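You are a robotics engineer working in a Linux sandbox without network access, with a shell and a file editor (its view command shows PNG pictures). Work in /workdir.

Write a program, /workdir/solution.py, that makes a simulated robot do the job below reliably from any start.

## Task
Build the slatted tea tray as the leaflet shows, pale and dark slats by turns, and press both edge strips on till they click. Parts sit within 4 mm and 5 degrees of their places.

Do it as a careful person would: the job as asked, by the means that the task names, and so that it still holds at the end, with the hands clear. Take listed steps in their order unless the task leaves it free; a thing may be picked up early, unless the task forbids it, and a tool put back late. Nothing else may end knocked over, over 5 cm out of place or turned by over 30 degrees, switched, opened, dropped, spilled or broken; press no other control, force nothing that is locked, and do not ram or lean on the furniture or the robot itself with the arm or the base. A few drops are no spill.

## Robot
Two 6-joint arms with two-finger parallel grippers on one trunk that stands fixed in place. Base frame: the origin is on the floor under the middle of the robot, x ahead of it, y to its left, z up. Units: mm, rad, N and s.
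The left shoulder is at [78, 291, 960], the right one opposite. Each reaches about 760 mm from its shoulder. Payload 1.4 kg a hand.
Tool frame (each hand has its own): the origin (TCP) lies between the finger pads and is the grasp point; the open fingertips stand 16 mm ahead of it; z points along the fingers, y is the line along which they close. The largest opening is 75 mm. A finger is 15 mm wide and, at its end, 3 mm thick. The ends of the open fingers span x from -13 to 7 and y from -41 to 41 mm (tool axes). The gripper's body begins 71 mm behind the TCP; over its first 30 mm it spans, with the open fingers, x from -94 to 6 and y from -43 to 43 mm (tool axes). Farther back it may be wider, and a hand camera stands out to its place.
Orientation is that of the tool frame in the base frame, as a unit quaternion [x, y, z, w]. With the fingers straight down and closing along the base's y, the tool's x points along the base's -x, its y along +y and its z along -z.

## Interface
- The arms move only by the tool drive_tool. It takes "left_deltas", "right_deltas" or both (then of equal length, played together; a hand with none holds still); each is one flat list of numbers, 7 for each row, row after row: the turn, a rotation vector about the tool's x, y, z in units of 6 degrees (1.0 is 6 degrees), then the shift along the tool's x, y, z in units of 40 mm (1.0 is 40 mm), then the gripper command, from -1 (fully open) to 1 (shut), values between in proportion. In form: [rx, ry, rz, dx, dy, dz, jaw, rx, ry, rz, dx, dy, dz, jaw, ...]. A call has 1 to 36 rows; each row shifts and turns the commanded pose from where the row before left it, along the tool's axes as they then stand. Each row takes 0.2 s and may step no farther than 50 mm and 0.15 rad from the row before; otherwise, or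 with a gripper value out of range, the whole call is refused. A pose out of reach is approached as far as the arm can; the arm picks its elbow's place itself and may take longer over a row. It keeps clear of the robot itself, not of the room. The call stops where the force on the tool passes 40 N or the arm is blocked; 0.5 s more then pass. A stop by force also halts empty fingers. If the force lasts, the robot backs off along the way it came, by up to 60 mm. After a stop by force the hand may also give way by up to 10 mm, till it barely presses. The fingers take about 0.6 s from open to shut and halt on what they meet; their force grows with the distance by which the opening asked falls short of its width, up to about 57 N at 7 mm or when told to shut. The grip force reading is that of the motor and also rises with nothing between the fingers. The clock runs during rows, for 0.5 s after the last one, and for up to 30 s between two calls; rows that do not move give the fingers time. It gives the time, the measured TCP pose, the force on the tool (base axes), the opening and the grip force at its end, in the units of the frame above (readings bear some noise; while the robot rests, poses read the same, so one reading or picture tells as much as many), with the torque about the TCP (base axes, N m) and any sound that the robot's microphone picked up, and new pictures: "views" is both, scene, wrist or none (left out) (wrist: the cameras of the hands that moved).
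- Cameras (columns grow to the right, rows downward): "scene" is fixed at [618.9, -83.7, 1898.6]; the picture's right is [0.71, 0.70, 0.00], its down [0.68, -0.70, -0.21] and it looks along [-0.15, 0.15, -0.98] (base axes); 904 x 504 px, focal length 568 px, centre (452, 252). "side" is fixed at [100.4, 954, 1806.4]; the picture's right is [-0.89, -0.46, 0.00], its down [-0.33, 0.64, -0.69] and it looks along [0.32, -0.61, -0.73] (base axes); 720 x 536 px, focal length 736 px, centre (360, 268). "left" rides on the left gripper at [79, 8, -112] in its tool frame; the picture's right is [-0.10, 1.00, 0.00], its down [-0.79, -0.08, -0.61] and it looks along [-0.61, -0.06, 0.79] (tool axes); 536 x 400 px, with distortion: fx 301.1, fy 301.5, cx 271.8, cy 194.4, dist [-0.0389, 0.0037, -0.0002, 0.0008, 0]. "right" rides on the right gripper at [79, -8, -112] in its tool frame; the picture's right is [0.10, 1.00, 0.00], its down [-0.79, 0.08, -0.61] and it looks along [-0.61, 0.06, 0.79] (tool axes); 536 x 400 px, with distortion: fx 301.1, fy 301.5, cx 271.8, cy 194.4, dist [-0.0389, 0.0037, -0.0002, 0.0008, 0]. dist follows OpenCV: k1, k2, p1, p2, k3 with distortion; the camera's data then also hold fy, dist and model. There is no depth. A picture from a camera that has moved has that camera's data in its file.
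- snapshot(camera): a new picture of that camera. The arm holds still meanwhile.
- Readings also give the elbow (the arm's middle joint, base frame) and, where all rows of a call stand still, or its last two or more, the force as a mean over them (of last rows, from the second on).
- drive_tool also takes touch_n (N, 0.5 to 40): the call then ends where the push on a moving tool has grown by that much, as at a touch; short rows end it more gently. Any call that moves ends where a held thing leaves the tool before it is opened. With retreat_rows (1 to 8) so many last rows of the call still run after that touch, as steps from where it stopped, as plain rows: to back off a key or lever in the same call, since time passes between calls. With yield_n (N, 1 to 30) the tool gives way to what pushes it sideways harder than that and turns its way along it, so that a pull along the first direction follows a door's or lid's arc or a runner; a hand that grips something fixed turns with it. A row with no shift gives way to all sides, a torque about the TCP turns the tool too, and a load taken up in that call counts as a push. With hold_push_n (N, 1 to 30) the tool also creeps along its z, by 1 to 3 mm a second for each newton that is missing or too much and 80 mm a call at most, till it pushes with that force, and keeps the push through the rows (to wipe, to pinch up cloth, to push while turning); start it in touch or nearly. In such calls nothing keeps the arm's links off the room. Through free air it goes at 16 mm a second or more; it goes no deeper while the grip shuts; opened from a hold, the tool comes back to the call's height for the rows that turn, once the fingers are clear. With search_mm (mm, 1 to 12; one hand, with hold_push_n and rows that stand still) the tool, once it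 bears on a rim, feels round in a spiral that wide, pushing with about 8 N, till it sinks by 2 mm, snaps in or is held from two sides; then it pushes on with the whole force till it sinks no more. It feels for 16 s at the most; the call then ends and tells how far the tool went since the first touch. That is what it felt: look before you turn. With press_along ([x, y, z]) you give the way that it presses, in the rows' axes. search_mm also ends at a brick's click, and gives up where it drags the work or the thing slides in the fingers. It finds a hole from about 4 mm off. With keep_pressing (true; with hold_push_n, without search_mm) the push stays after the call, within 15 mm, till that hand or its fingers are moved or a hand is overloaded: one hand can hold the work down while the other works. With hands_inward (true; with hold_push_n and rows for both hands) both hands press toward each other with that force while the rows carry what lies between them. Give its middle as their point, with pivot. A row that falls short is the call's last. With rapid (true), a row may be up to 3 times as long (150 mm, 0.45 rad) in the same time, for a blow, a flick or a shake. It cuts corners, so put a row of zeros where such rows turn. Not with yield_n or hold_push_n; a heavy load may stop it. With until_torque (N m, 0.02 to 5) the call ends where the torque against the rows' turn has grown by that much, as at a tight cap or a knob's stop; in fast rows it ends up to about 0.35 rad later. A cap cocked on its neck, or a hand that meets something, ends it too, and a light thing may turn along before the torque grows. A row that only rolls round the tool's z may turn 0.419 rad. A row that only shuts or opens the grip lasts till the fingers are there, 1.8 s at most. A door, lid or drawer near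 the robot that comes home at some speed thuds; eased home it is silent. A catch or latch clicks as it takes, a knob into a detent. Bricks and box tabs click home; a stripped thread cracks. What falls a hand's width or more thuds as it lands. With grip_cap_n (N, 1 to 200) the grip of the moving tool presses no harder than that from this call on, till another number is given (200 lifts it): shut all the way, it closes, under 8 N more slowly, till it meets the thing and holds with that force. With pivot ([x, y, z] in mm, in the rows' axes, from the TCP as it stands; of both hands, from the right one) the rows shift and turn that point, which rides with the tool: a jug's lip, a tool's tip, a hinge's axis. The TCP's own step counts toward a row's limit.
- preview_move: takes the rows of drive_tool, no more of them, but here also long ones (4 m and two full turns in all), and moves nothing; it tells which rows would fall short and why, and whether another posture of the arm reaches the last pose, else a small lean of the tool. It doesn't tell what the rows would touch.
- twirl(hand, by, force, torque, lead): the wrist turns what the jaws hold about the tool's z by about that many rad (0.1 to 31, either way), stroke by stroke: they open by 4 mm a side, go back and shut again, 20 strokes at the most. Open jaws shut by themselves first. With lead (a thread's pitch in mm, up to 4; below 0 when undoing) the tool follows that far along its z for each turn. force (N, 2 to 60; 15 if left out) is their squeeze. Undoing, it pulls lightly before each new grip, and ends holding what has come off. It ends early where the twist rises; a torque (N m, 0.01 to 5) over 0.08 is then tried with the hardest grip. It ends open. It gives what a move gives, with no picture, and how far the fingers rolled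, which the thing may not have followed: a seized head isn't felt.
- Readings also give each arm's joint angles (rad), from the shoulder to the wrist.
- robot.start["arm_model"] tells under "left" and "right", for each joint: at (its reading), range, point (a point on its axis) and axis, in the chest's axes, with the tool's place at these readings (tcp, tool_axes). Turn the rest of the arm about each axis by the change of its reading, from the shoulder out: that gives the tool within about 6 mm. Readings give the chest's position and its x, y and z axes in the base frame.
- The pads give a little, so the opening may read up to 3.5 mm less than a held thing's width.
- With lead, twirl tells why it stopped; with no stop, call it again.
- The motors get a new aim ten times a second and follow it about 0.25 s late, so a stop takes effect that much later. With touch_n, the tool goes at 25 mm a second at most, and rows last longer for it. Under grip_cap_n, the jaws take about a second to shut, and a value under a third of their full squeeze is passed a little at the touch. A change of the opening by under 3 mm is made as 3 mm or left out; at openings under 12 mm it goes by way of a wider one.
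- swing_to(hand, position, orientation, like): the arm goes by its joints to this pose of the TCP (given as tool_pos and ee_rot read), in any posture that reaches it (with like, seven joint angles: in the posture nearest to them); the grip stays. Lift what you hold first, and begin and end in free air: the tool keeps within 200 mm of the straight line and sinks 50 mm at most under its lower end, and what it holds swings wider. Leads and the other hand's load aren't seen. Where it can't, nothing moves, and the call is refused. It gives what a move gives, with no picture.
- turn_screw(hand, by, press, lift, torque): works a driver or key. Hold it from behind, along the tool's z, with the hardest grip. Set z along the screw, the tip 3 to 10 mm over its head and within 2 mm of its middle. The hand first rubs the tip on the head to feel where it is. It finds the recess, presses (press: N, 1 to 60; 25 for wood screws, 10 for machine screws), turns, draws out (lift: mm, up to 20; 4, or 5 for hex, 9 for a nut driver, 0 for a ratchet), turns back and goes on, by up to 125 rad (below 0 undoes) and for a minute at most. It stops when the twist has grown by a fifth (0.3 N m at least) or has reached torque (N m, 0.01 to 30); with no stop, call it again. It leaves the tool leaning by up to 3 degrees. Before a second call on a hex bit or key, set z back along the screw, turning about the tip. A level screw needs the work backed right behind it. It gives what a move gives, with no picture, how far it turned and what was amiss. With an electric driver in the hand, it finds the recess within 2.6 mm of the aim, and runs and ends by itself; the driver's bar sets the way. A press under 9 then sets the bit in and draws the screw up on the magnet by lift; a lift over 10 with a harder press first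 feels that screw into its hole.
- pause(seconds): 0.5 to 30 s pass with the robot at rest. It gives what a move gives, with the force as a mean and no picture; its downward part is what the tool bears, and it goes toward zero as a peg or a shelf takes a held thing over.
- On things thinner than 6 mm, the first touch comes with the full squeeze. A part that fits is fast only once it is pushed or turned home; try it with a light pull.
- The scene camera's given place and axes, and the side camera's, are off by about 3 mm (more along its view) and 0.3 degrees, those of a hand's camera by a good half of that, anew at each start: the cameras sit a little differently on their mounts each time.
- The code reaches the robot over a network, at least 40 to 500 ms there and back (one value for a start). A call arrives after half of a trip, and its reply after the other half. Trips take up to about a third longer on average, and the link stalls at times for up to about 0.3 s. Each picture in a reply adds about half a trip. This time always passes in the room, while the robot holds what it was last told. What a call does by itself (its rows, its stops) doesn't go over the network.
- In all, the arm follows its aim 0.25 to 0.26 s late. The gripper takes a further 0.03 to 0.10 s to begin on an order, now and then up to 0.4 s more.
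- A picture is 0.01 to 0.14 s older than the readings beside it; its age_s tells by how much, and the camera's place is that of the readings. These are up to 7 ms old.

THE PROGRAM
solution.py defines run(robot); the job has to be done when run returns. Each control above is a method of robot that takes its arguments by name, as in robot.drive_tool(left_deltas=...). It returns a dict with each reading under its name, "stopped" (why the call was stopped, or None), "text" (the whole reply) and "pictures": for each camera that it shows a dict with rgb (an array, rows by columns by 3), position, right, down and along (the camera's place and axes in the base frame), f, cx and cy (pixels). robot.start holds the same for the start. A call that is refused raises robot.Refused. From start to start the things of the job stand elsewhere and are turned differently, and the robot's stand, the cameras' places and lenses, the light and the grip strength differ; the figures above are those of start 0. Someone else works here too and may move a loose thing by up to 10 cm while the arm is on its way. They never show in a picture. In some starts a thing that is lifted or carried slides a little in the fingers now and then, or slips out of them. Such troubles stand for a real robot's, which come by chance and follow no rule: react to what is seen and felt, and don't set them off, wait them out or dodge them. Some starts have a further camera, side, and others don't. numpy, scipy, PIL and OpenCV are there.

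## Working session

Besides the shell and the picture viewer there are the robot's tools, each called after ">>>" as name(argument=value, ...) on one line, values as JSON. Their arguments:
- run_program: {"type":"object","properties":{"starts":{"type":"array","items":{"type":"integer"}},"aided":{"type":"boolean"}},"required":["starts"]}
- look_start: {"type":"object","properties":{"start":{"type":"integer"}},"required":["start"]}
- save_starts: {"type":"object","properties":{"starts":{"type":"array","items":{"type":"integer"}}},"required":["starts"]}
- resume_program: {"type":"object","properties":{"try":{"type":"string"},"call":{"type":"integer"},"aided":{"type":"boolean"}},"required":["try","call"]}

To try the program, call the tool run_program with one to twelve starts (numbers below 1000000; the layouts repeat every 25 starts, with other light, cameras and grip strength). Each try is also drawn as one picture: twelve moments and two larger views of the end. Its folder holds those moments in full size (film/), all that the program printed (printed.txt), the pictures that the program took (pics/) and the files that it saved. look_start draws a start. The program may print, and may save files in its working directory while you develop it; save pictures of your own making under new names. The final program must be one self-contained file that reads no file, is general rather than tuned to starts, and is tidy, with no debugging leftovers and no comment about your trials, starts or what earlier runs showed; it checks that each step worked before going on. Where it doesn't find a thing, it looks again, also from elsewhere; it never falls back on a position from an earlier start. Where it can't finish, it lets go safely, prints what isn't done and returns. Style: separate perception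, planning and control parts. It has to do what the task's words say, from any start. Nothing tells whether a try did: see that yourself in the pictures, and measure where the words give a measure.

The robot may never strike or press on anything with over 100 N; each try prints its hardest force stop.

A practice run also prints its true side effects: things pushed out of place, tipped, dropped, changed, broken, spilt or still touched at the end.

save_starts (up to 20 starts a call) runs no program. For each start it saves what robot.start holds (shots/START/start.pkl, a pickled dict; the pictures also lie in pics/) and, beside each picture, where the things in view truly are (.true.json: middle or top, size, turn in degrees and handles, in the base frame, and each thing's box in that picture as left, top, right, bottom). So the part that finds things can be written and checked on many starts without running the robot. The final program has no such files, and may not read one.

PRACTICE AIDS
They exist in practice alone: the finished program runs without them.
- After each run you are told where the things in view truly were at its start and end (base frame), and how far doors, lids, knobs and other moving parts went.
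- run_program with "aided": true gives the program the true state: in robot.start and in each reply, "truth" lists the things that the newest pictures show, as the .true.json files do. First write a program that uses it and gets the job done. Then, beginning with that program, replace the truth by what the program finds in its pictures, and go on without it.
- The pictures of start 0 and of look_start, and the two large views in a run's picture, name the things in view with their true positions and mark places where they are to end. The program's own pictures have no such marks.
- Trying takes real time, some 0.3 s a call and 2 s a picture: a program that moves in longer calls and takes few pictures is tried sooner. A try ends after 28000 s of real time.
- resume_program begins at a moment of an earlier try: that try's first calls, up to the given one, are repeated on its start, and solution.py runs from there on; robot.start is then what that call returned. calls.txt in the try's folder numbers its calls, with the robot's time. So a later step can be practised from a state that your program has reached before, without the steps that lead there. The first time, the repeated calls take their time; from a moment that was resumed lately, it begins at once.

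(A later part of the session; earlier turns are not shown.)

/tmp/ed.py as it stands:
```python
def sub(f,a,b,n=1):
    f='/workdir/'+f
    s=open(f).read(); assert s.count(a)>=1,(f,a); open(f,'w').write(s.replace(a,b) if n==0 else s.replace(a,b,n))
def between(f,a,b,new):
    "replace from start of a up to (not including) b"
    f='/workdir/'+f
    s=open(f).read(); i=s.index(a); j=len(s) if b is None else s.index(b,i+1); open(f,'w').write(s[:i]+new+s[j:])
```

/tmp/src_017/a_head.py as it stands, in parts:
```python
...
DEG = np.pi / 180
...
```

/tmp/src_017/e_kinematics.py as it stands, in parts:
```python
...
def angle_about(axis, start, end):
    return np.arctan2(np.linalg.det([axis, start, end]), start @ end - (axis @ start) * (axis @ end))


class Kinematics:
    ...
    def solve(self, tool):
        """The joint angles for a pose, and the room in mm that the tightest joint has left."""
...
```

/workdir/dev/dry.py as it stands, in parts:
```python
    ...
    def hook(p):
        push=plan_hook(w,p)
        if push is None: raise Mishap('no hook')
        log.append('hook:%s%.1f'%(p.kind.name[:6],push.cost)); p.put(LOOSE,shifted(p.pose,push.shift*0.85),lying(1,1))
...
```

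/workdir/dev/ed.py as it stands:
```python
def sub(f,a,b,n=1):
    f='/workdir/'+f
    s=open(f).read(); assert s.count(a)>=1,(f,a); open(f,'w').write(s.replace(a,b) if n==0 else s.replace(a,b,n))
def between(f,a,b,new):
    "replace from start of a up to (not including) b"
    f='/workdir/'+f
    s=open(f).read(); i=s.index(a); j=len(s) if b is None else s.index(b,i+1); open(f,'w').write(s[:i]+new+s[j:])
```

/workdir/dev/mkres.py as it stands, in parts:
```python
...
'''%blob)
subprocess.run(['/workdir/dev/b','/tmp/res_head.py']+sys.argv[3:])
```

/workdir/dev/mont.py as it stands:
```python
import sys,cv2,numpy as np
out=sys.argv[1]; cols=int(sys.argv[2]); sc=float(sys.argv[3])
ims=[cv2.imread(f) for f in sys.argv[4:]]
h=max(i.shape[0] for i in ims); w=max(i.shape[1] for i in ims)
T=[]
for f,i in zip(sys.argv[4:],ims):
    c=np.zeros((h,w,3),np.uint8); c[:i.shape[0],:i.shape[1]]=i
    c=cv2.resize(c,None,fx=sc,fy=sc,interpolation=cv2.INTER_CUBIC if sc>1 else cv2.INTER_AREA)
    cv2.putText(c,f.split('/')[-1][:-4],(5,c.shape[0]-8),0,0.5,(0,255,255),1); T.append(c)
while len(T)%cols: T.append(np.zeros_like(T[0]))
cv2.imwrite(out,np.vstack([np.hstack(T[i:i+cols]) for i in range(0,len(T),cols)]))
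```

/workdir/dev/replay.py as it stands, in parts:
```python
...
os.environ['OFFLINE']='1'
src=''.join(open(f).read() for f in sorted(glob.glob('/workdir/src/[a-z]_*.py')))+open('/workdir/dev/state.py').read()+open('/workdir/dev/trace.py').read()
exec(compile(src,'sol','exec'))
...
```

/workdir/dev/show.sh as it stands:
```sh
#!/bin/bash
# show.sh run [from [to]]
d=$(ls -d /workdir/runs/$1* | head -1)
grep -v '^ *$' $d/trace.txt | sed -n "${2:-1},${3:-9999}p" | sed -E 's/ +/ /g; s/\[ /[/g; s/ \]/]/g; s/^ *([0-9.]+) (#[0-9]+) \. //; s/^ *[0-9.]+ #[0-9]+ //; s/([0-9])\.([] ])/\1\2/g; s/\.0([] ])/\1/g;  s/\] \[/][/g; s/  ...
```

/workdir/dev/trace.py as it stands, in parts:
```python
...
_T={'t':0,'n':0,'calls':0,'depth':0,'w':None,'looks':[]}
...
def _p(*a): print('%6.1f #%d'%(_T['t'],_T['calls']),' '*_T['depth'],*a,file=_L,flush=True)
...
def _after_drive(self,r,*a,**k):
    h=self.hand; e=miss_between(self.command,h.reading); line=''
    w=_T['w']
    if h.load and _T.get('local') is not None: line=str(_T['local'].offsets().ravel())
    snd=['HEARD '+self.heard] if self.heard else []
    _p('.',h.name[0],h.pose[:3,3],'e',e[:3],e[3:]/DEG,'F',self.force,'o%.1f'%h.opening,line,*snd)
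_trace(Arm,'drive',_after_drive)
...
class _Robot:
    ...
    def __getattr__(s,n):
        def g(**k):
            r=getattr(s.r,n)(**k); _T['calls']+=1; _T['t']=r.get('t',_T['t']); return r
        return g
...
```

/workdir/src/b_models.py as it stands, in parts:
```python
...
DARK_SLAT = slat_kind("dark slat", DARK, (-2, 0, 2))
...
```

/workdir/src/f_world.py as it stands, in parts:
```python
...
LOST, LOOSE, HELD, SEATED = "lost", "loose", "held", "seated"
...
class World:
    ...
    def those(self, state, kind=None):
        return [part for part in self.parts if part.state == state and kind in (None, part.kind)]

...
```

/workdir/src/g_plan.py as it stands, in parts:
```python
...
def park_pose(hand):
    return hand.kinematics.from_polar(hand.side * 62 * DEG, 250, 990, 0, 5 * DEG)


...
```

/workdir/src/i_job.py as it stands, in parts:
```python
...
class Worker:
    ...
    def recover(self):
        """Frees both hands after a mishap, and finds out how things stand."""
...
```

```bash
cd /workdir && cat src/c_fit.py; for s in 45 47; do grep -n -B3 "MISHAP" runs/019_start$s/trace.txt | cut -c1-260; done
```

```text
# ======================================================================================
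# Perception: fitting the models' edges to pictures
# ======================================================================================

class Node:
    """An uncertain pose, relative to its parent. With no spread it is taken as known."""

    def __init__(self, local, sigma=None, parent=None):
        self.local, self.parent = local, parent
        self.expect(local, sigma)

    def expect(self, local, sigma):
        """Sets the prior, from six standard deviations or from their covariance."""
        self.local = self.mean = local
        self.covariance = np.diag(np.square(sigma)) if np.ndim(sigma) == 1 else sigma
        self.information = None if sigma is None else np.linalg.inv(self.covariance)

    @property
    def pose(self):
        return self.local if self.parent is None else self.parent.pose @ self.local

    def chain(self):
        return [self] + (self.parent.chain() if self.parent else [])


class Body:
    """A shape that rides on a node."""

    def __init__(self, shape, node):
        self.shape, self.node = shape, node

    @property
    def pose(self):
        return self.node.pose


class View:
    """A picture with its camera, the robot's bodies that may hide things, and where the table is bare."""

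    def __init__(self, picture, node, screens=(), ground=None):
        self.image = cv2.GaussianBlur(picture["rgb"].astype(np.float32), (0, 0), 0.6)
        self.focal = np.array([picture["f"], picture.get("fy", picture["f"])])
        self.centre = np.array([picture["cx"], picture["cy"]]) - 0.5
        self.lens = np.asarray(picture.get("dist", np.zeros(5)), float)
        self.node, self.screens, self.ground = node, list(screens), ground

    def project(self, points):
        """Pixels of points given in the base frame; far off the picture for those out of view."""
        seen = transform(inverse(self.node.pose), points)
        depth = np.maximum(seen[..., 2], 1.0)
        x, y = seen[..., 0] / depth, seen[..., 1] / depth
        k1, k2, p1, p2, _ = self.lens
        square = np.minimum(x * x + y * y, 4.0)
        radial = 1 + square * (k1 + square * k2)
        bent = np.stack([x * radial + 2 * p1 * x * y + p2 * (square + 2 * x * x),
                         y * radial + p1 * (square + 2 * y * y) + 2 * p2 * x * y], axis=-1)
        return np.where(((seen[..., 2] > 20) & (square < 4))[..., None], bent * self.focal + self.centre, -1e4)

    def contains(self, pixels, margin=3):
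        height, width = self.image.shape[:2]
        return ((pixels >= margin) & (pixels <= np.array([width, height]) - 1 - margin)).all(axis=-1)

    def colours(self, pixels):
        """Colours at a table of pixels."""
        return cv2.remap(self.image, pixels.astype(np.float32), None, cv2.INTER_LINEAR,
                         borderMode=cv2.BORDER_REPLICATE)

    def cast(self, targets, bodies):
        """What the camera sees toward each target: the share of the way, material and normal."""
        origin = self.node.pose[:3, 3]
        rays = targets - origin
        share = np.where(rays[:, 2] < -1e-6, (TABLE_Z - 0.3 - origin[2]) / np.minimum(rays[:, 2], -1e-6), 1e6)
        material, normal = np.full(len(rays), TABLE), np.tile(UP, (len(rays), 1))
        if self.ground is not None:
            material[~self.ground[cells_of(origin + rays * share[:, None])]] = OTHER
        for body in list(bodies) + self.screens:
            place = body.pose
            start, local = transform(inverse(place), origin), rays @ place[:3, :3]
            near = np.arange(len(rays))
            if body.shape.bounds.depth(start) > 0:
                near = np.flatnonzero(np.isfinite(body.shape.bounds.hit(start, local)[0]))
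            for solid in body.shape.solids if len(near) else ():
                entry, face = solid.hit(start, local[near])
                nearer = entry < share[near]
                rows = near[nearer]
                share[rows], material[rows] = entry[nearer], solid.material
                normal[rows] = face[nearer] @ place[:3, :3].T
        return share, material, normal


SINK = 1.0


def expected_colour(material, normal):
    return COLOURS[material] * (0.6 + 0.4 * np.clip(normal[:, 2:], -0.3, 1))


def hue(colours):
    """Two colour ratios, which shade leaves as they are."""
    return -np.diff(np.log(colours + 4), axis=-1)


class Outline:
    """The edge points of one body that one view should show, and the step in colour across each."""

    LEAST_CONTRAST = 18.0
    CLEAR_HUE_STEP = 0.25

    def __init__(self, view, body, bodies):
        self.view, self.body = view, body
        shape, place = body.shape, body.pose
        points = transform(place, shape.points)
        self.resting = np.outer(points[:, 2] < TABLE_Z + FEET_Z + 0.5, UP)
        sight = unit(view.node.pose[:3, 3] - points) @ place[:3, :3]
        facing = np.maximum((sight * shape.first_faces).sum(1), (sight * shape.second_faces).sum(1))
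        self.rows = np.flatnonzero((facing > 0.05) & view.contains(view.project(points)))
        self.contrast, self.hue_step = np.zeros((0, 3)), np.zeros((0, 2))
        if len(self.rows):
            self._keep_visible(points[self.rows], bodies)
        self.found = self.normals = np.zeros((len(self.rows), 2))
        self.weights = np.zeros(len(self.rows))

    def _keep_visible(self, points, bodies):
        view = self.view
        sight = points - view.node.pose[:3, 3]
        distance = np.linalg.norm(sight, axis=1)
        across = unit(np.cross(sight, self.body.shape.tangents[self.rows] @ self.body.pose[:3, :3].T))
        pixel = across * (distance / view.focal[0])[:, None]
        offsets = (-2.2, -0.3, 0.3, 2.2, 0.0)
        targets = np.vstack([points + offset * pixel for offset in offsets])
        share, material, normal = view.cast(targets, bodies)
        colour = expected_colour(material, normal).reshape(len(offsets), -1, 3)
        share, material = share.reshape(len(offsets), -1), material.reshape(len(offsets), -1)
        contrast = colour[2] - colour[1]
        size = np.linalg.norm(contrast, axis=1)
        beside = np.linalg.norm(colour[0] - colour[1], axis=1) + np.linalg.norm(colour[3] - colour[2], axis=1)
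        keep = ((1 - share[4]) * distance < 0.6) & (material != OTHER).all(axis=0) & (size > self.LEAST_CONTRAST)
        keep &= beside < 0.8 * size
        toward = view.project(points + pixel) - view.project(points)
        self.rows = self.rows[keep]
        flip = np.sign((self.geometry()[2] * toward[keep]).sum(1))
        self.contrast = contrast[keep] * flip[:, None]
        self.hue_step = (hue(colour[2]) - hue(colour[1]))[keep] * flip[:, None]

    def __len__(self):
        return len(self.rows)

    def points(self):
        """The points in the base frame. Edges that rest on the table show a little above it."""
        return transform(self.body.pose, self.body.shape.points[self.rows]) + self.resting[self.rows] * SINK

    def geometry(self):
        """The points in the base frame, their pixels, the edges' normals and spacing in pixels."""
        shape, place, points = self.body.shape, self.body.pose, self.points()
        pixels = self.view.project(points)
        along = (self.view.project(points + 0.1 * shape.tangents[self.rows] @ place[:3, :3].T) - pixels) * 10
        return points, pixels, unit(along[:, ::-1] * (1, -1)), np.linalg.norm(along, axis=1)

    def response(self, reach):
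        """How much the picture looks like the expected step, each half pixel along the normals.

        Shadows may turn a step in brightness round, so between unlike hues it is the hue that tells.
        """
        _, pixels, normals, spacing = self.geometry()
        offsets = np.arange(-reach - 1.5, reach + 1.51, 0.5)
        line = pixels[:, None] + offsets[:, None] * normals[:, None]
        along = (normals[:, ::-1] * (1, -1) * np.minimum(spacing / 3, 2.0)[:, None])[:, None]
        profile = sum(self.view.colours(line + k * along) for k in (-1, 0, 1)) / 3
        steps, hues = profile[:, 5:-1] - profile[:, 1:-5], hue(profile)
        size, hue_size = (np.linalg.norm(step, axis=1)[:, None] for step in (self.contrast, self.hue_step))
        agreement = np.einsum("nkc,nc->nk", hues[:, 6:] - hues[:, :-6], self.hue_step) / np.maximum(hue_size, 0.1) ** 2
        by_hue = hue_size > self.CLEAR_HUE_STEP
        steepness = np.where(by_hue, np.linalg.norm(steps, axis=2), np.einsum("nkc,nc->nk", steps, unit(self.contrast)))
        strength = steepness * np.where(by_hue, np.clip(2.5 * agreement - 0.25, -1, 1), 1)
        size = np.where(by_hue, np.minimum(size, 60), size)
        return offsets[3:-3], strength / size, size[:, 0], steepness

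    def measure(self, reach):
        """Seeks each point's edge within so many pixels."""
        _, pixels, self.normals, spacing = self.geometry()
        offsets, response, size, steepness = self.response(reach)
        middle = response[:, 1:-1]
        peaks = (middle >= response[:, :-2]) & (middle > response[:, 2:]) & (middle > 0.1) & (middle * size[:, None] > 5)
        score = np.where(peaks, np.minimum(middle, 0.45) * np.exp(-(offsets[1:-1] / reach) ** 2), 0)
        rows, best = np.arange(len(self)), score.argmax(axis=1) + 1
        before, peak, after = (steepness[rows, best + k] for k in (-1, 0, 1))
        fine = np.clip(0.25 * (after - before) / np.maximum(2 * peak - before - after, 1e-6), -0.6, 0.6)
        self.found = pixels + (offsets[best] + fine)[:, None] * self.normals
        self.weights = (score.max(axis=1) > 0) * np.minimum(spacing / 6, 1) * np.clip(response[rows, best] * size / 30, 0, 1)
        self.weights *= 1 - 0.8 * self.resting[self.rows, 2]

    def misses(self):
        """How far, in pixels, each point lies from the edge found for it."""
        return ((self.geometry()[1] - self.found) * self.normals).sum(1)

    def crosswise(self):
        """Which of the points lie on edges that tell the body's place along its length."""
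        return np.abs(unit(self.body.shape.tangents[self.rows])[:, 0]) < 0.8

    def support(self):
        """How many points lie on an edge in the picture, and of how many. Faint edges count less."""
        worth = np.where(np.linalg.norm(self.hue_step, axis=1) > 0.1, 1.0, 0.3)
        return np.array([worth @ ((self.weights > 0) & (np.abs(self.misses()) < 1.2)), worth.sum()])

    def jacobians(self):
        """For each uncertain node, how the misses change with a step of it."""
        points = self.points()
        pixels = self.view.project(points)
        slope = np.stack([((self.view.project(points + 0.05 * axis) - pixels) * self.normals).sum(1) * 20
                          for axis in np.eye(3)], axis=1)
        of_body, of_view = self.body.node.chain(), self.view.node.chain()
        for node in of_body + of_view:
            if node.information is not None and (node in of_body) != (node in of_view):
                place = node.pose
                local = slope @ place[:3, :3] * (1 if node in of_body else -1)
                yield node, np.c_[local, np.cross(transform(inverse(place), points), local)]


PIXEL_NOISE = 0.8


def adjust(outlines, nodes, tolerance):
    """One robust Gauss-Newton step on the nodes. Returns the posterior information matrix."""
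    where = {node: slice(6 * k, 6 * k + 6) for k, node in enumerate(nodes)}
    information, gradient = np.zeros((6 * len(nodes),) * 2), np.zeros(6 * len(nodes))
    for node, block in where.items():
        information[block, block] += node.information
        gradient[block] += node.information @ step_between(node.mean, node.local)
    for outline in outlines:
        misses = outline.misses()
        weights = outline.weights / (1 + (misses / tolerance) ** 2) ** 2 / PIXEL_NOISE ** 2
        blocks = [(where[node], jacobian) for node, jacobian in outline.jacobians() if node in where]
        for block, jacobian in blocks:
            gradient[block] += jacobian.T @ (weights * misses)
            for other, second in blocks:
                information[block, other] += jacobian.T @ (weights[:, None] * second)
    step = -np.linalg.solve(information, gradient)
    for node, block in where.items():
        node.local = node.local @ step_pose(step[block])
    return information


def outlines_of(views, targets, bodies):
    every = (Outline(view, body, bodies) for view in views for body in targets)
    return [outline for outline in every if len(outline)]


def fit(views, targets, bodies, nodes, reaches=((8, 5), (3, 2))):
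    """Moves the nodes till the targets' edges lie on those in the pictures. Returns the outlines."""
    for stage in reaches:
        outlines = outlines_of(views, targets, bodies)
        for reach in stage:
            for outline in outlines:
                outline.measure(reach)
            for share in (0.8, 0.5):
                information = adjust(outlines, nodes, share * reach)
    covariance = np.linalg.inv(information)
    for k, node in enumerate(nodes):
        node.covariance = covariance[6 * k:6 * k + 6, 6 * k:6 * k + 6]
    return outlines


def camera_pose(picture):
    u, _, v = np.linalg.svd(np.c_[picture["right"], picture["down"], picture["along"]])
    return pose(picture["position"], u @ v)


def hand_bodies(node, opening, own_camera):
    bodies = [Body(PALM, node)] + [Body(FINGERS[side], Node(pose((0, side * opening / 2, 0)), parent=node))
                                   for side in SIDES]
    return bodies if own_camera else bodies + [Body(CAMERA_MOUNT, node)]


def slide_search(view, outlines, reach, turns=(0.0,)):
    """The turn of the camera that lays the outlines best on the picture's edges."""
    blurred = cv2.GaussianBlur(view.image, (0, 0), 2.0)
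    slopes = np.dstack([cv2.Sobel(blurred, -1, 1, 0), cv2.Sobel(blurred, -1, 0, 1)]) / 8
    points, _, normals, spacing = (np.concatenate(x) for x in zip(*(o.geometry() for o in outlines)))
    contrast = np.vstack([o.contrast for o in outlines])
    pick = np.flatnonzero(np.diff(np.floor(np.cumsum(spacing) / max(spacing.sum() / 400, 6)), prepend=0))
    size = np.linalg.norm(contrast[pick], axis=1)
    pattern = (normals[pick, :, None] * (contrast[pick] / size[:, None] ** 2)[:, None]).reshape(-1, 6)
    seen = transform(inverse(view.node.pose), points[pick])
    angles = np.arange(-reach, reach + 1e-9, 2.5 / view.focal[0])
    best = (-np.inf, None)
    for turn, tilt in itertools.product(turns, angles):
        vectors = np.c_[np.full(len(angles), tilt), angles, np.full(len(angles), turn)]
        turned = np.einsum("nj,kji->kni", seen, Rotation.from_rotvec(vectors).as_matrix())
        pixels = view.project(transform(view.node.pose, turned))
        column, row = np.clip(np.rint(pixels), 0, np.array(slopes.shape[1::-1]) - 1).astype(int).transpose(2, 0, 1)
        response = np.clip((slopes[row, column] * pattern).sum(-1) * 6, -0.3, 0.7) * view.contains(pixels)
        scores = response @ np.minimum(size / 120, 1)
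        if scores.max() > best[0]:
            best = (scores.max(), vectors[scores.argmax()])
    return pose(axes=rotation(best[1]))


def length_search(body, outlines, reach):
    """The shift of a body along its length that lays its ends and marks best on the pictures' edges."""
    start, shifts, scores = body.node.local, np.arange(-reach, reach + 0.1, 0.5), []
    crosswise = [outline.crosswise() for outline in outlines]
    for shift in shifts:
        body.node.local = start @ pose((shift, 0, 0))
        scores.append(sum((np.clip(outline.response(0)[1][rows, 0], -0.2, 0.7)
                           * np.minimum(outline.geometry()[3][rows] / 6, 1)).sum()
                          for outline, rows in zip(outlines, crosswise)))
    body.node.local = start
    scores = np.array(scores)
    return shifts[scores.argmax()] if scores.max() > 1.3 * scores[np.abs(shifts) <= 1].max() + 0.6 else 0.0
43- 101.5 #44   LOOK 11 ok l[-1.  -0.9  0.8][ 0.1 -0.1  0.1] M100 fr94
44- 104.5 #45   . l [456.5  90.7 781.4] e [-0.8 -1.3  3.8] [-0.2 -0.4 -0.1] F [ 0.4 -0.4  0.1] o48.2 
45- 104.5 #47   LOOK 12 ok l[0.3 0.3 0.7][-0.1 -0.1  0. ] M0 fr92 ed0
46: 104.5 #47   MISHAP the edge strip is not where it was
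573-1103.6 #576     . r [422.1 121.1 805. ] e [2.7 0.7 9.5] [ 0.3 -0.7 -0. ] F [-4.5 -4.1  2.3] o22.9 [ 2.3  0.6 -0.3  2.3  0.1  2.3]
574-1104.7 #577    . r [422.1 121.2 805. ] e [ 2.3  1.1 10.2] [ 0.4 -0.7  0. ] F [-3.6 -5.   2. ] o22.9 [ 2.2  0.6 -0.3  2.2  0.2  2.3]
575-1104.7 #579   LOOK 105 ok r[-0.3 -0.3 -1. ][-0.1  0.  -0. ] l[ 0.2  0.1 -0.2][0.1 0.  0.1] grip[ 0.1 -0.2  0.2][0.2 1.3 0.1] off[1.8 0.4 0.4 1.8 0.4 3.1] M49 fr91 pa73 da49
576:1104.7 #579   MISHAP the dark slat has shifted in the fingers
```

```bash
cd /workdir && python3 dev/mont.py /tmp/m.jpg 2 0.9 runs/019_start45/look011.jpg runs/019_start45/look012.jpg; python3 -c "
import cv2,numpy as np
a=cv2.imread('/tmp/m.jpg'); b=cv2.imread('runs/019_start47/look105.jpg'); b=cv2.resize(b,(a.shape[1],int(b.shape[0]*a.shape[1]/b.shape[1]))); cv2.imwrite('/tmp/m.jpg',np.vstack([a,b]))"; dev/show.sh 019_start45 40 62;  dev/show.sh 019_start47 560 600
```

```text
LOOK 10 ok l[0.7 0.4 -0.2][-0 -0 -0.1] M100 fr94 ed100*
carry_out edge strip(456.6 88.9 740.0|-88.9) left off0 p10 open48 ->(412 101.4 740.0|-90.0) plNone c0.0/0.0
l [455 91.4 844.2]e[-1.5 0.5 1.2][-0 -0.1 0.2]F[-4.7 1.3 -0.5] o48.2 
LOOK 11 ok l[-1 -0.9 0.8][0.1 -0.1 0.1] M100 fr94
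l [456.5 90.7 781.4]e[-0.8 -1.3 3.8][-0.2 -0.4 -0.1]F[0.4 -0.4 0.1] o48.2 
LOOK 12 ok l[0.3 0.3 0.7][-0.1 -0.1 0] M0 fr92 ed0
MISHAP the edge strip is not where it was
recover
l [455.8 92 779.7]e[-2 -0 -0.8][0 0.1 -0.1]F[1.4 -1.7 1] o48.2 
l [452.2 93.4 838.8]e[-3.3 1.2 -4.5][0.1 0.4 0]F[-0.3 -0.2 -0.4] o48.2 
r [179.5 -521.2 988.8]e[0.2 0.7 -0.2][0 -0 -0]F[-0.5 -0.1 0] o75 
r [179.5 -521.2 988.8]e[0 -0 -0][0 -0 -0]F[-0.4 0.6 -0.4] o75 
survey
l [177.1 521.1 988.9]e[-0.2 0.4 -1.6][-0.1 -0 -0.4]F[0.6 0.4 -0.1] o48.2 
SURVEY frame(637 101.5 740.0|87.5) drip pan(537.7 440.5 740.0|3.4) edge strip(436.9 13.9 740.0|-88.8) edge strip(362.1 102 740.0|-90.1) bearer(499.6 332.1 740.0|-0.2) bearer(506.3 287.2 740.0|-4.4) pale slat(37
carry_out edge strip(436.9 13.9 740.0|-88.8) left off0 p10 open48 ->(408 101.5 740.0|-90.0) plNone c0.0/0.0
l [438 17.9 844.2]e[0.4 0.8 1.1][-0.2 -0.3 0.5]F[8.4 -6 0.2] o48.2 
LOOK 13 ok l[-0.1 -1 -0.2][0.1 -0.1 0] M99 fr91 pa16
l [438.3 14.7 781.9]e[1.2 -0.5 4.3][-0.4 -0.3 0.4]F[0.2 -0.5 1.3] o48.2 
LOOK 14 ok l[0.2 0.2 -0.1][-0.1 0 0.1] M93 fr94
l [433.9 15.8 776.3]e[-1.4 0.7 1.9][-0.1 0.1 0.3]F[-4 3 0.7] o48.2 
l [436.8 15.3 777.1]e[-0.6 0.9 1.9][0.1 0 0.3]F[4.2 -3.1 -0.3] o48.2 
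l [437.8 13.7 762.8]e[-0.1 -0.9 3.6][-0 -0 0.2]F[-1.1 0.7 1.4] o48.2 
LOOK 104 ok r[0 -0.1 -0.1][-0 0.1 -0] l[-0.1 0.1 -0.5][0 0 0] grip[-0 0.1 -0][-0.1 -0 -0.1] off[2.2 -0.3 19.8 1.9 -0.2 28.4] M81 fr90 pa70 da81
_work_in 
r [421.5 121.9 812.7]e[0.4 -1.3 3.7][-0.2 0.4 0.1]F[1.3 0.5 1.7] o22.9 [2.4 0.9 4.7 2.2 1 13.1]
r [418.2 119.6 812.9]e[2.5 -2.9 -6.2][-0.4 0.5 -0.1]F[2.6 2.4 -0.5] o22.9 [-0.1 -1.3 2.6 -0.7 -1.7 16.1]
r [418.2 124.5 811.1]e[2.8 0.3 5.9][0.4 -1 -0]F[-5.4 -6.4 0.5] o22.9 [-1.5 3.6 5.6 -1.6 3.8 8.8]
follow 
r [419.6 122.2 810.6]e[2.9 1.7 5.6][0.7 -0.4 -0.2]F[-4.1 -5 1.8] o22.9 [-0.3 1.9 5.7 -0.3 0.9 7.6]
r [420.4 122.8 810.6]e[1.3 2.2 15.3][0.8 -0.6 0.2]F[4 8.8 5.4] o22.9 [0.5 2.2 5.6 0.4 2 7.7]
follow 
r [420.4 123.1 810.3]e[1.7 3.9 15.2][1.2 -0.6 0.3]F[-3.3 -4.6 3.7] o22.9 [0.5 2.4 5.3 0.5 2.7 7.4]
r [418 118.6 820.5]e[-0.8 -0.4 -0.5][-0.1 0.3 0.1]F[-2.7 -3.7 -0.7] o22.9 [-2.1 -2.4 16.5 -2.1 -2.5 16.5]
r [418.6 119.3 811.2]e[-0.7 0.1 15.8][0.1 -0 0.3]F[-0.1 -0.9 4.5] o22.9 [-1.4 -1.7 6.8 -1.4 -1.5 7.7]
follow 
r [422.1 121.1 805]e[2.7 0.7 9.5][0.3 -0.7 -0]F[-4.5 -4.1 2.3] o22.9 [2.3 0.6 -0.3 2.3 0.1 2.3]
r [422.1 121.2 805]e[2.3 1.1 10.2][0.4 -0.7 0]F[-3.6 -5 2] o22.9 [2.2 0.6 -0.3 2.2 0.2 2.3]
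LOOK 105 ok r[-0.3 -0.3 -1][-0.1 0 -0] l[0.2 0.1 -0.2][0.1 0 0.1] grip[0.1 -0.2 0.2][0.2 1.3 0.1] off[1.8 0.4 0.4 1.8 0.4 3.1] M49 fr91 pa73 da49
MISHAP the dark slat has shifted in the fingers
recover
l [278.5 354.5 932.4]e[0.8 -0.4 -0.2][-0 -0.1 0]F[0.2 0.4 -0.4] o74.7 
l [278.3 353.9 932.5]e[-0.2 -0.6 0.1][-0 0 0]F[1.3 0.8 0.5] o74.7 
r [422.2 120.9 806.6]e[0.6 -0.5 1.1][0.1 -0 0]F[-2.1 -1.7 -1] o22.9 [2 0.1 1.2 2 0.3 4]
r [420.4 118.8 835.5]e[-1.7 -1.9 -7.6][-0.7 0.5 -0.1]F[-2 -3.1 -1.5] o22.9 [0.2 -2.1 30.7 0.2 -2 32.3]
put_down right
r [485.8 -141 840.2]e[-0.8 -0.4 -3][-0.6 0.7 -0.1]F[2.8 1.5 -0.5] o22.9 [70.8 -278.8 37 65.7 -241.6 35]
LOOK 106 ok r[0.2 0 1.5][0.1 -0.1 0.1] grip[1.1 0.1 0.9][-0 2.1 -0] off[72.2 -278.2 38.7 67.1 -241.5 31.8] M65 fr94 da65
r [484.8 -141.9 765.1]e[-0 -0.5 2.2][-0.1 0.1 -0.2]F[0.1 1.2 1.3] o22.9 [71.2 -279.1 -37.8 66.3 -242.2 -38.1]
r [486.7 -142.2 756.8]e[1.9 -0.7 4.9][0.1 -0.2 -0.3]F[-2.6 0.3 3.4] o22.9 [73.2 -279.1 -46.5 68.3 -242.5 -46]
r [486.7 -142.6 756.8]e[1.9 -1.1 4.9][0.1 -0.4 0]F[0 0.1 1.8] o33.9 
r [485.2 -144.4 838.1]e[-1.2 -1.7 -5.1][-0.4 0.7 -0.1]F[-5.4 -0.8 -1.4] o33.9 
LOOK 107 ok r[-0.2 -0.1 0.7][0 -0.1 0] M100 fr92 da100*
survey
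l [179.4 516.5 991]e[1.2 -3.5 1.6][-0.2 -0 -0.5]F[-0.4 -0.8 -1.5] o74.7 
r [178.9 -521 990]e[1.4 -0.4 -1][-0 0.2 0.1]F[-0.1 0.2 -0.6] o33.9 
SURVEY frame(423.1 47 740.3|-90.6) seated edge strip(508.6 345.2 739.9|-0.5) edge strip(489.6 399.3 740.0|-0.1) seated seated seated seated seated seated dark slat(490.1 -140.4 740.0|14.9) seated seated
carry_out dark slat(490.1 -140.4 740.0|14.9) right off7 p30 open42 ->(423.7 121 788.5|-0.6) pl0 c0.0/0.0
r [476.9 -148.9 843.5]e[-1.8 -3.5 -0.7][-0.1 0.5 -0.3]F[-1.9 -0.2 0.2] o41.9 
LOOK 108 ok r[0.2 -0.3 1][-0 -0.1 0.1] M100 fr97 pa70
r [479.6 -146.5 781.2]e[1.7 -2.9 3.1][0.2 -0.1 -0.2]F[0.1 -0.4 0.6] o41.9 
LOOK 109 ok r[-0.3 -0.3 0.1][0 0 -0] M99 fr98
r [478.1 -144.6 777.3]e[1.3 -2.8 1.8][0.3 0 -0.2]F[-2.3 -1.2 1.8] o41.9 
r [478.8 -143.2 763.6]e[2.1 -1.5 4][0.2 0 -0.1]F[-0.3 -0.8 2.4] o41.9 
```

View /tmp/m.jpg

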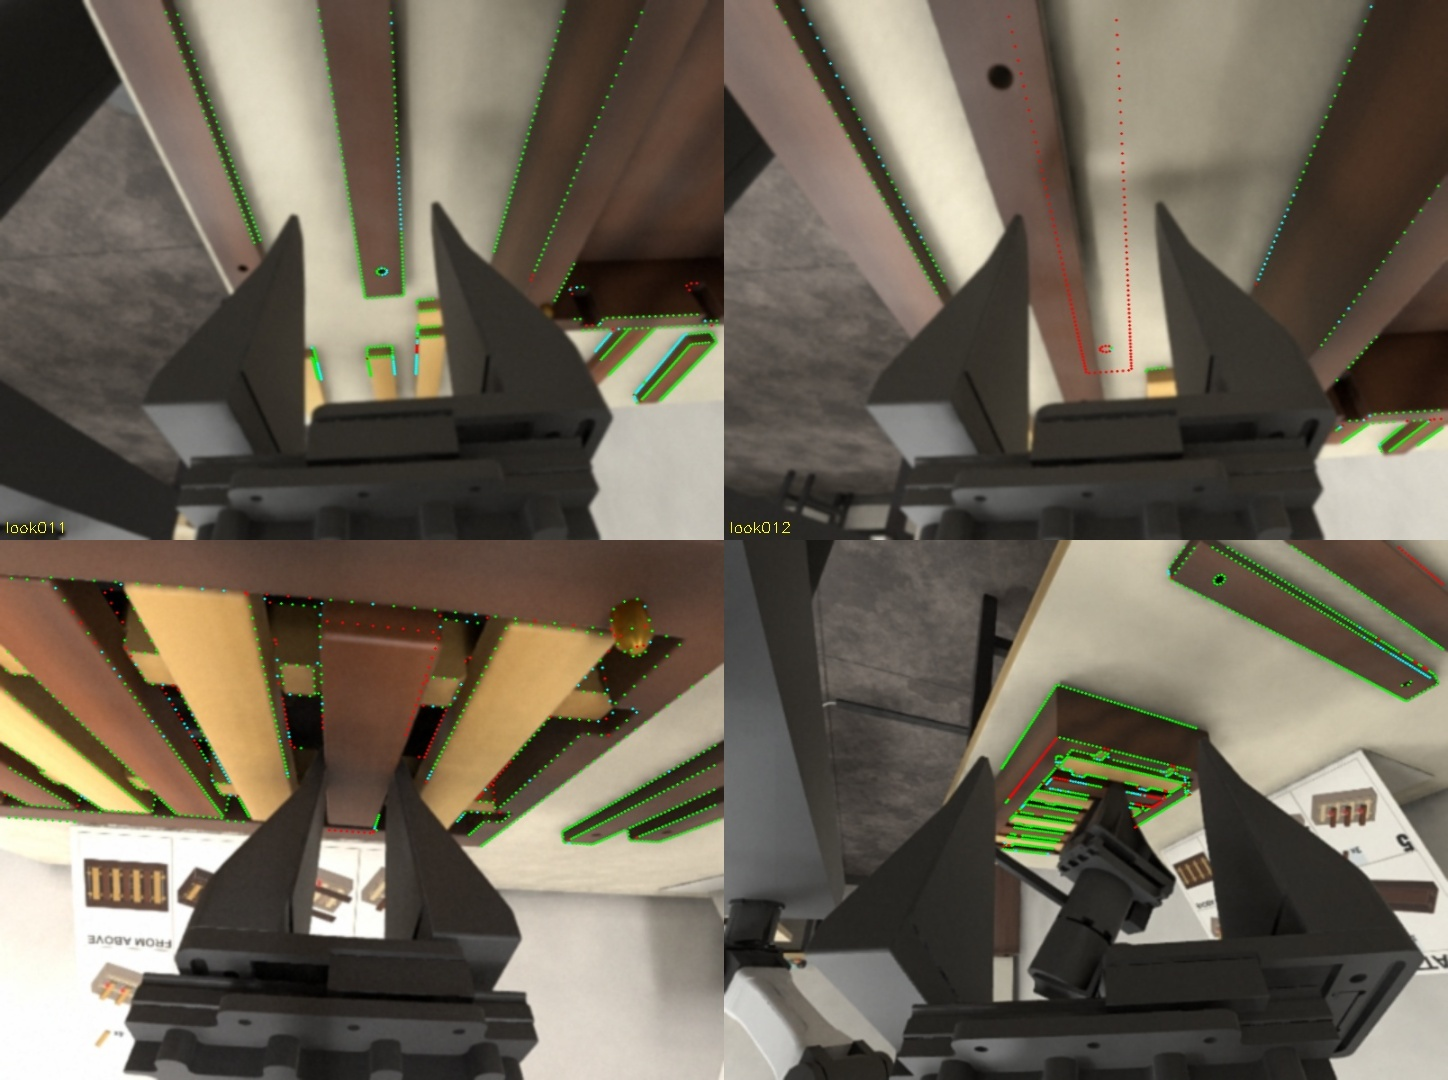

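```bash
cd /workdir && python3 - <<'E'
import sys; sys.path.insert(0,'/workdir/dev')
from ed import *
sub('dev/trace.py',"_T['t']=r.get('t',_T['t']); return r","_T['t']=r.get('t',_T['t']); _T['reply']=r if 't' in r and 'left_opening' in r else _T.get('reply'); return r")
sub('dev/trace.py',"""'o%.1f'%h.opening,line,*snd)""","""'o%.1f'%h.opening,line,*snd,*(['room%.0f/%.0f'%(h.kinematics.solve(self.command)[1],h.kinematics.solve(h.reading)[1]),'q',np.array(_T['reply'][h.name+'_joint angles'])/DEG] if h.kinematics.solve(h.reading)[1]<7 else []))""")
E
cat > /tmp/x.py <<'E'
def go(job):
    k=job.worker; k.calibrated=True; w=job.world; h=w.hands[1]
    _p(h.kinematics.limits/DEG, h.kinematics.lengths, angle_about(h.kinematics.axes[1],*h.kinematics.links)/DEG, h.kinematics.at/DEG)
    p=w.those(LOOSE,DARK_SLAT)[0]
    try: k.hook(p)
    except Mishap as e: _p(e, _T['reply']['text'])
    try: k.recover()
    except Mishap as e: _p(e, _T['reply']['text'])
    t=park_pose(h)
    for like in (None,):
        try:
            r=k.robot.swing_to(hand='right',position=t[:3,3].tolist(),orientation=Rotation.from_matrix(t[:3,:3]).as_quat().tolist(),like=[-1.0,0.1,0,1.6,1.4,1.57,0])
            _p(r['text'])
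        except k.robot.Refused as e: _p('refused',e)
E
python3 dev/mkres.py 019_start42 82 /tmp/x.py
```

```text
2334 lines
```

>>> resume_program(try="019_start42", call=449)

```text
start 42: the program ran to its end; ended at 724 s after 22 calls; force stops 0; side effects: none; picture: runs/020_start42/film.png
truly, at the start (base frame, mm): tea tray frame middle [569.0, -87.0, 775.0], turned -93.0 degrees; drip pan middle [487.0, 303.0, 751.0], turned 1.0 degrees; notched bearer middle [461.0, 187.0, 750.0], turned -3.0 degrees; notched bearer middle [529.0, 136.0, 750.0], turned 2.0 degrees; pale slat middle [348.0, -353.0, 746.0], turned -88.0 degrees; dark slat middle [580.0, -343.0, 746.0], turned -97.0 degrees; pale slat middle [404.0, -346.0, 746.0], turned -86.0 degrees; dark slat middle [637.0, -331.0, 746.0], turned 88.0 degrees; pale slat middle [457.0, -334.0, 746.0], turned -90.0 degrees; dark slat middle [782.0, -374.0, 746.0], turned 21.0 degrees; pale slat middle [499.0, -336.0, 746.0], turned -88.0 degrees; edge strip middle [348.0, -77.0, 746.0], turned -88.0 degrees; edge strip middle [420.0, -50.0, 746.0], turned -83.0 degrees; short upright middle [457.0, 430.0, 790.0], turned -90.0 degrees; short upright middle [457.0, 490.0, 790.0], turned -90.0 degrees; short upright middle [457.0, 550.0, 790.0], turned -90.0 degrees
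truly, at the end (base frame, mm): tea tray frame middle [428.0, -48.0, 775.0], turned -90.0 degrees; drip pan middle [429.0, -48.0, 763.0], turned -90.0 degrees; notched bearer middle [388.0, -48.0, 786.0], turned -90.0 degrees; notched bearer middle [468.0, -48.0, 786.0], turned -90.0 degrees; pale slat middle [426.0, -85.0, 794.0], turned -1.0 degrees; dark slat middle [426.0, 26.0, 794.0], turned 180.0 degrees; pale slat middle [429.0, -159.0, 794.0], turned 0.0 degrees; dark slat middle [426.0, -48.0, 794.0], turned 180.0 degrees; pale slat middle [426.0, -11.0, 794.0], turned 0.0 degrees; dark slat middle [725.0, -332.0, 746.0], turned 20.0 degrees; pale slat middle [427.0, 63.0, 794.0], turned 0.0 degrees; edge strip middle [471.0, 247.0, 746.0], turned 0.0 degrees; edge strip middle [558.0, -451.0, 746.0], turned -180.0 degrees; short upright middle [457.0, 490.0, 790.0], turned -90.0 degrees; short upright middle [457.0, 550.0, 790.0], turned -90.0 degrees; short upright middle [457.0, 430.0, 790.0], turned -90.0 degrees
```

```bash
cd /workdir && W=420 dev/show.sh 020_start42
```

```text
[[-148 173]
 [-88 118]
 [2 175]
 [-88 88]
 [2 178]
 [-118 118]][264 252.3] 88.18860710623534 [-45.4 3.4 101.9 74.2 90.8 -45.3]
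hook dark slat(784.8 -366.4 740.0|21.2)
push right [758.4 -395 755][74.6 5.7 -48.7] by [-63.9 48.2 0] c3.0
r [759.3 -392.6 850.7]e[1.1 2.6 10.4][0.5 -0.6 -0.3]F[-3.1 1.3 1.3] o0 
LOOK 1 ok r[-0.3 -1 0.2][-0.3 0.1 -0.1] M84 
r [760.3 -393.8 801.4]e[1.9 1.5 11.5][0.2 -0.9 -0.2]F[-1 0.6 0.8] o0 
LOOK 2 ok r[0.5 -0.4 0.2][-0.2 0 0] M86 
r [760.5 -394.1 784.5]e[2.1 1.5 11.5][0.4 -0.8 -0.2]F[-4 -0.8 1.7] o0 
r [758.5 -394.6 772.3]e[1.8 1.6 8.6][0.4 -0.7 -0.4]F[-17.6 0.5 2.6] o0 
r [762.2 -394.7 760.8]e[5.5 1.4 17.4][0.4 -1.5 -0.4]F[-2.4 0.1 1.6] o0 
r [703.8 -351.6 760.6]e[11.3 -1.6 18][-0.4 -3 -0.4]F[9.2 -1.8 -2.5] o0 
r [705.3 -352.2 780.2]e[-1.6 2.5 -1.9][0.4 0.1 -0.1]F[0.4 0.4 -0.3] o0 
survey
l [178.6 519.8 987]e[1.1 -0.8 -2.9][-0.4 -0.3 -0.7]F[-1.2 -2 -1] o74.6 
r [178.3 -518.5 989.9]e[0.5 1.9 -0.2][0.2 -0.2 0.2]F[1 1 -0.6] o0 
SURVEY frame(430.1 -39.7 740.3|90.1) seated edge strip(473.4 256.5 739.9|-0.2) edge strip(560.2 -444.1 740.0|0.1) seated seated seated seated seated seated dark slat(727.8 -323.6 740.0|20.0) seated seated
recover
l [179.3 520.5 986.1]e[0.9 0.6 -0.9][-0.2 0 0]F[-1.1 -1.4 -0.6] o74.6 
l [179.5 521.1 985.5]e[0.5 0.3 -0.6][0 0.2 0]F[0.2 -0.1 1.1] o74.6 
r [178.4 -517.4 989.7]e[0.1 1.1 -0.2][0.1 -0.5 0.1]F[1.7 -1.7 1.5] o0 
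r [179.2 -516.3 989.4]e[0.9 1.1 -0.4][0.4 -0.2 0]F[0.8 -2.1 -0.1] o0 
survey
SURVEY frame(430.1 -39.7 740.3|90.1) seated edge strip(473.4 256.5 739.9|-0.2) edge strip(560.2 -444.1 740.0|0.1) seated seated seated seated seated seated dark slat(727.8 -323.6 740.0|20.0) seated seated
t: 724.2
left_tool_pos: [186.9, 498.2, 989]
left_ee_rot: [-0.534, 0.846, 0.008, 0.005]
left_wrist_force: [-0.8, -0.8, 0.2]
left_ft_torque: [0.01, 0.02, 0.02]
left_opening: 74.6
left_gripper_force: 0.0
left_joint angles: [-1.016, 0.01, 0.0, 1.777, 1.339, 1.58, 0.11]
left_elbow: [72.0, 318.9, 1223.9]
right_tool_pos: [177.5, -522.8, 991.6]
right_ee_rot: [0.513, 0.857, -0.026, 0.043]
right_wrist_force: [-0.4, -1.4, 1]
right_ft_torque: [-0.05, -0.04, 0.04]
right_opening: 0.0
right_gripper_force: 46.4
right_joint angles: [-1.086, -0.002, 0.0, 1.768, 1.274, 1.571, -0.005]
right_elbow: [69.2, -317.1, 1224]
chest position: [-0.2, 0.1, 960.2]
chest axes: [[1.0, 0.0, 0], [0.0, 1.0, 0], [0.0, 0.0, 1]]
```

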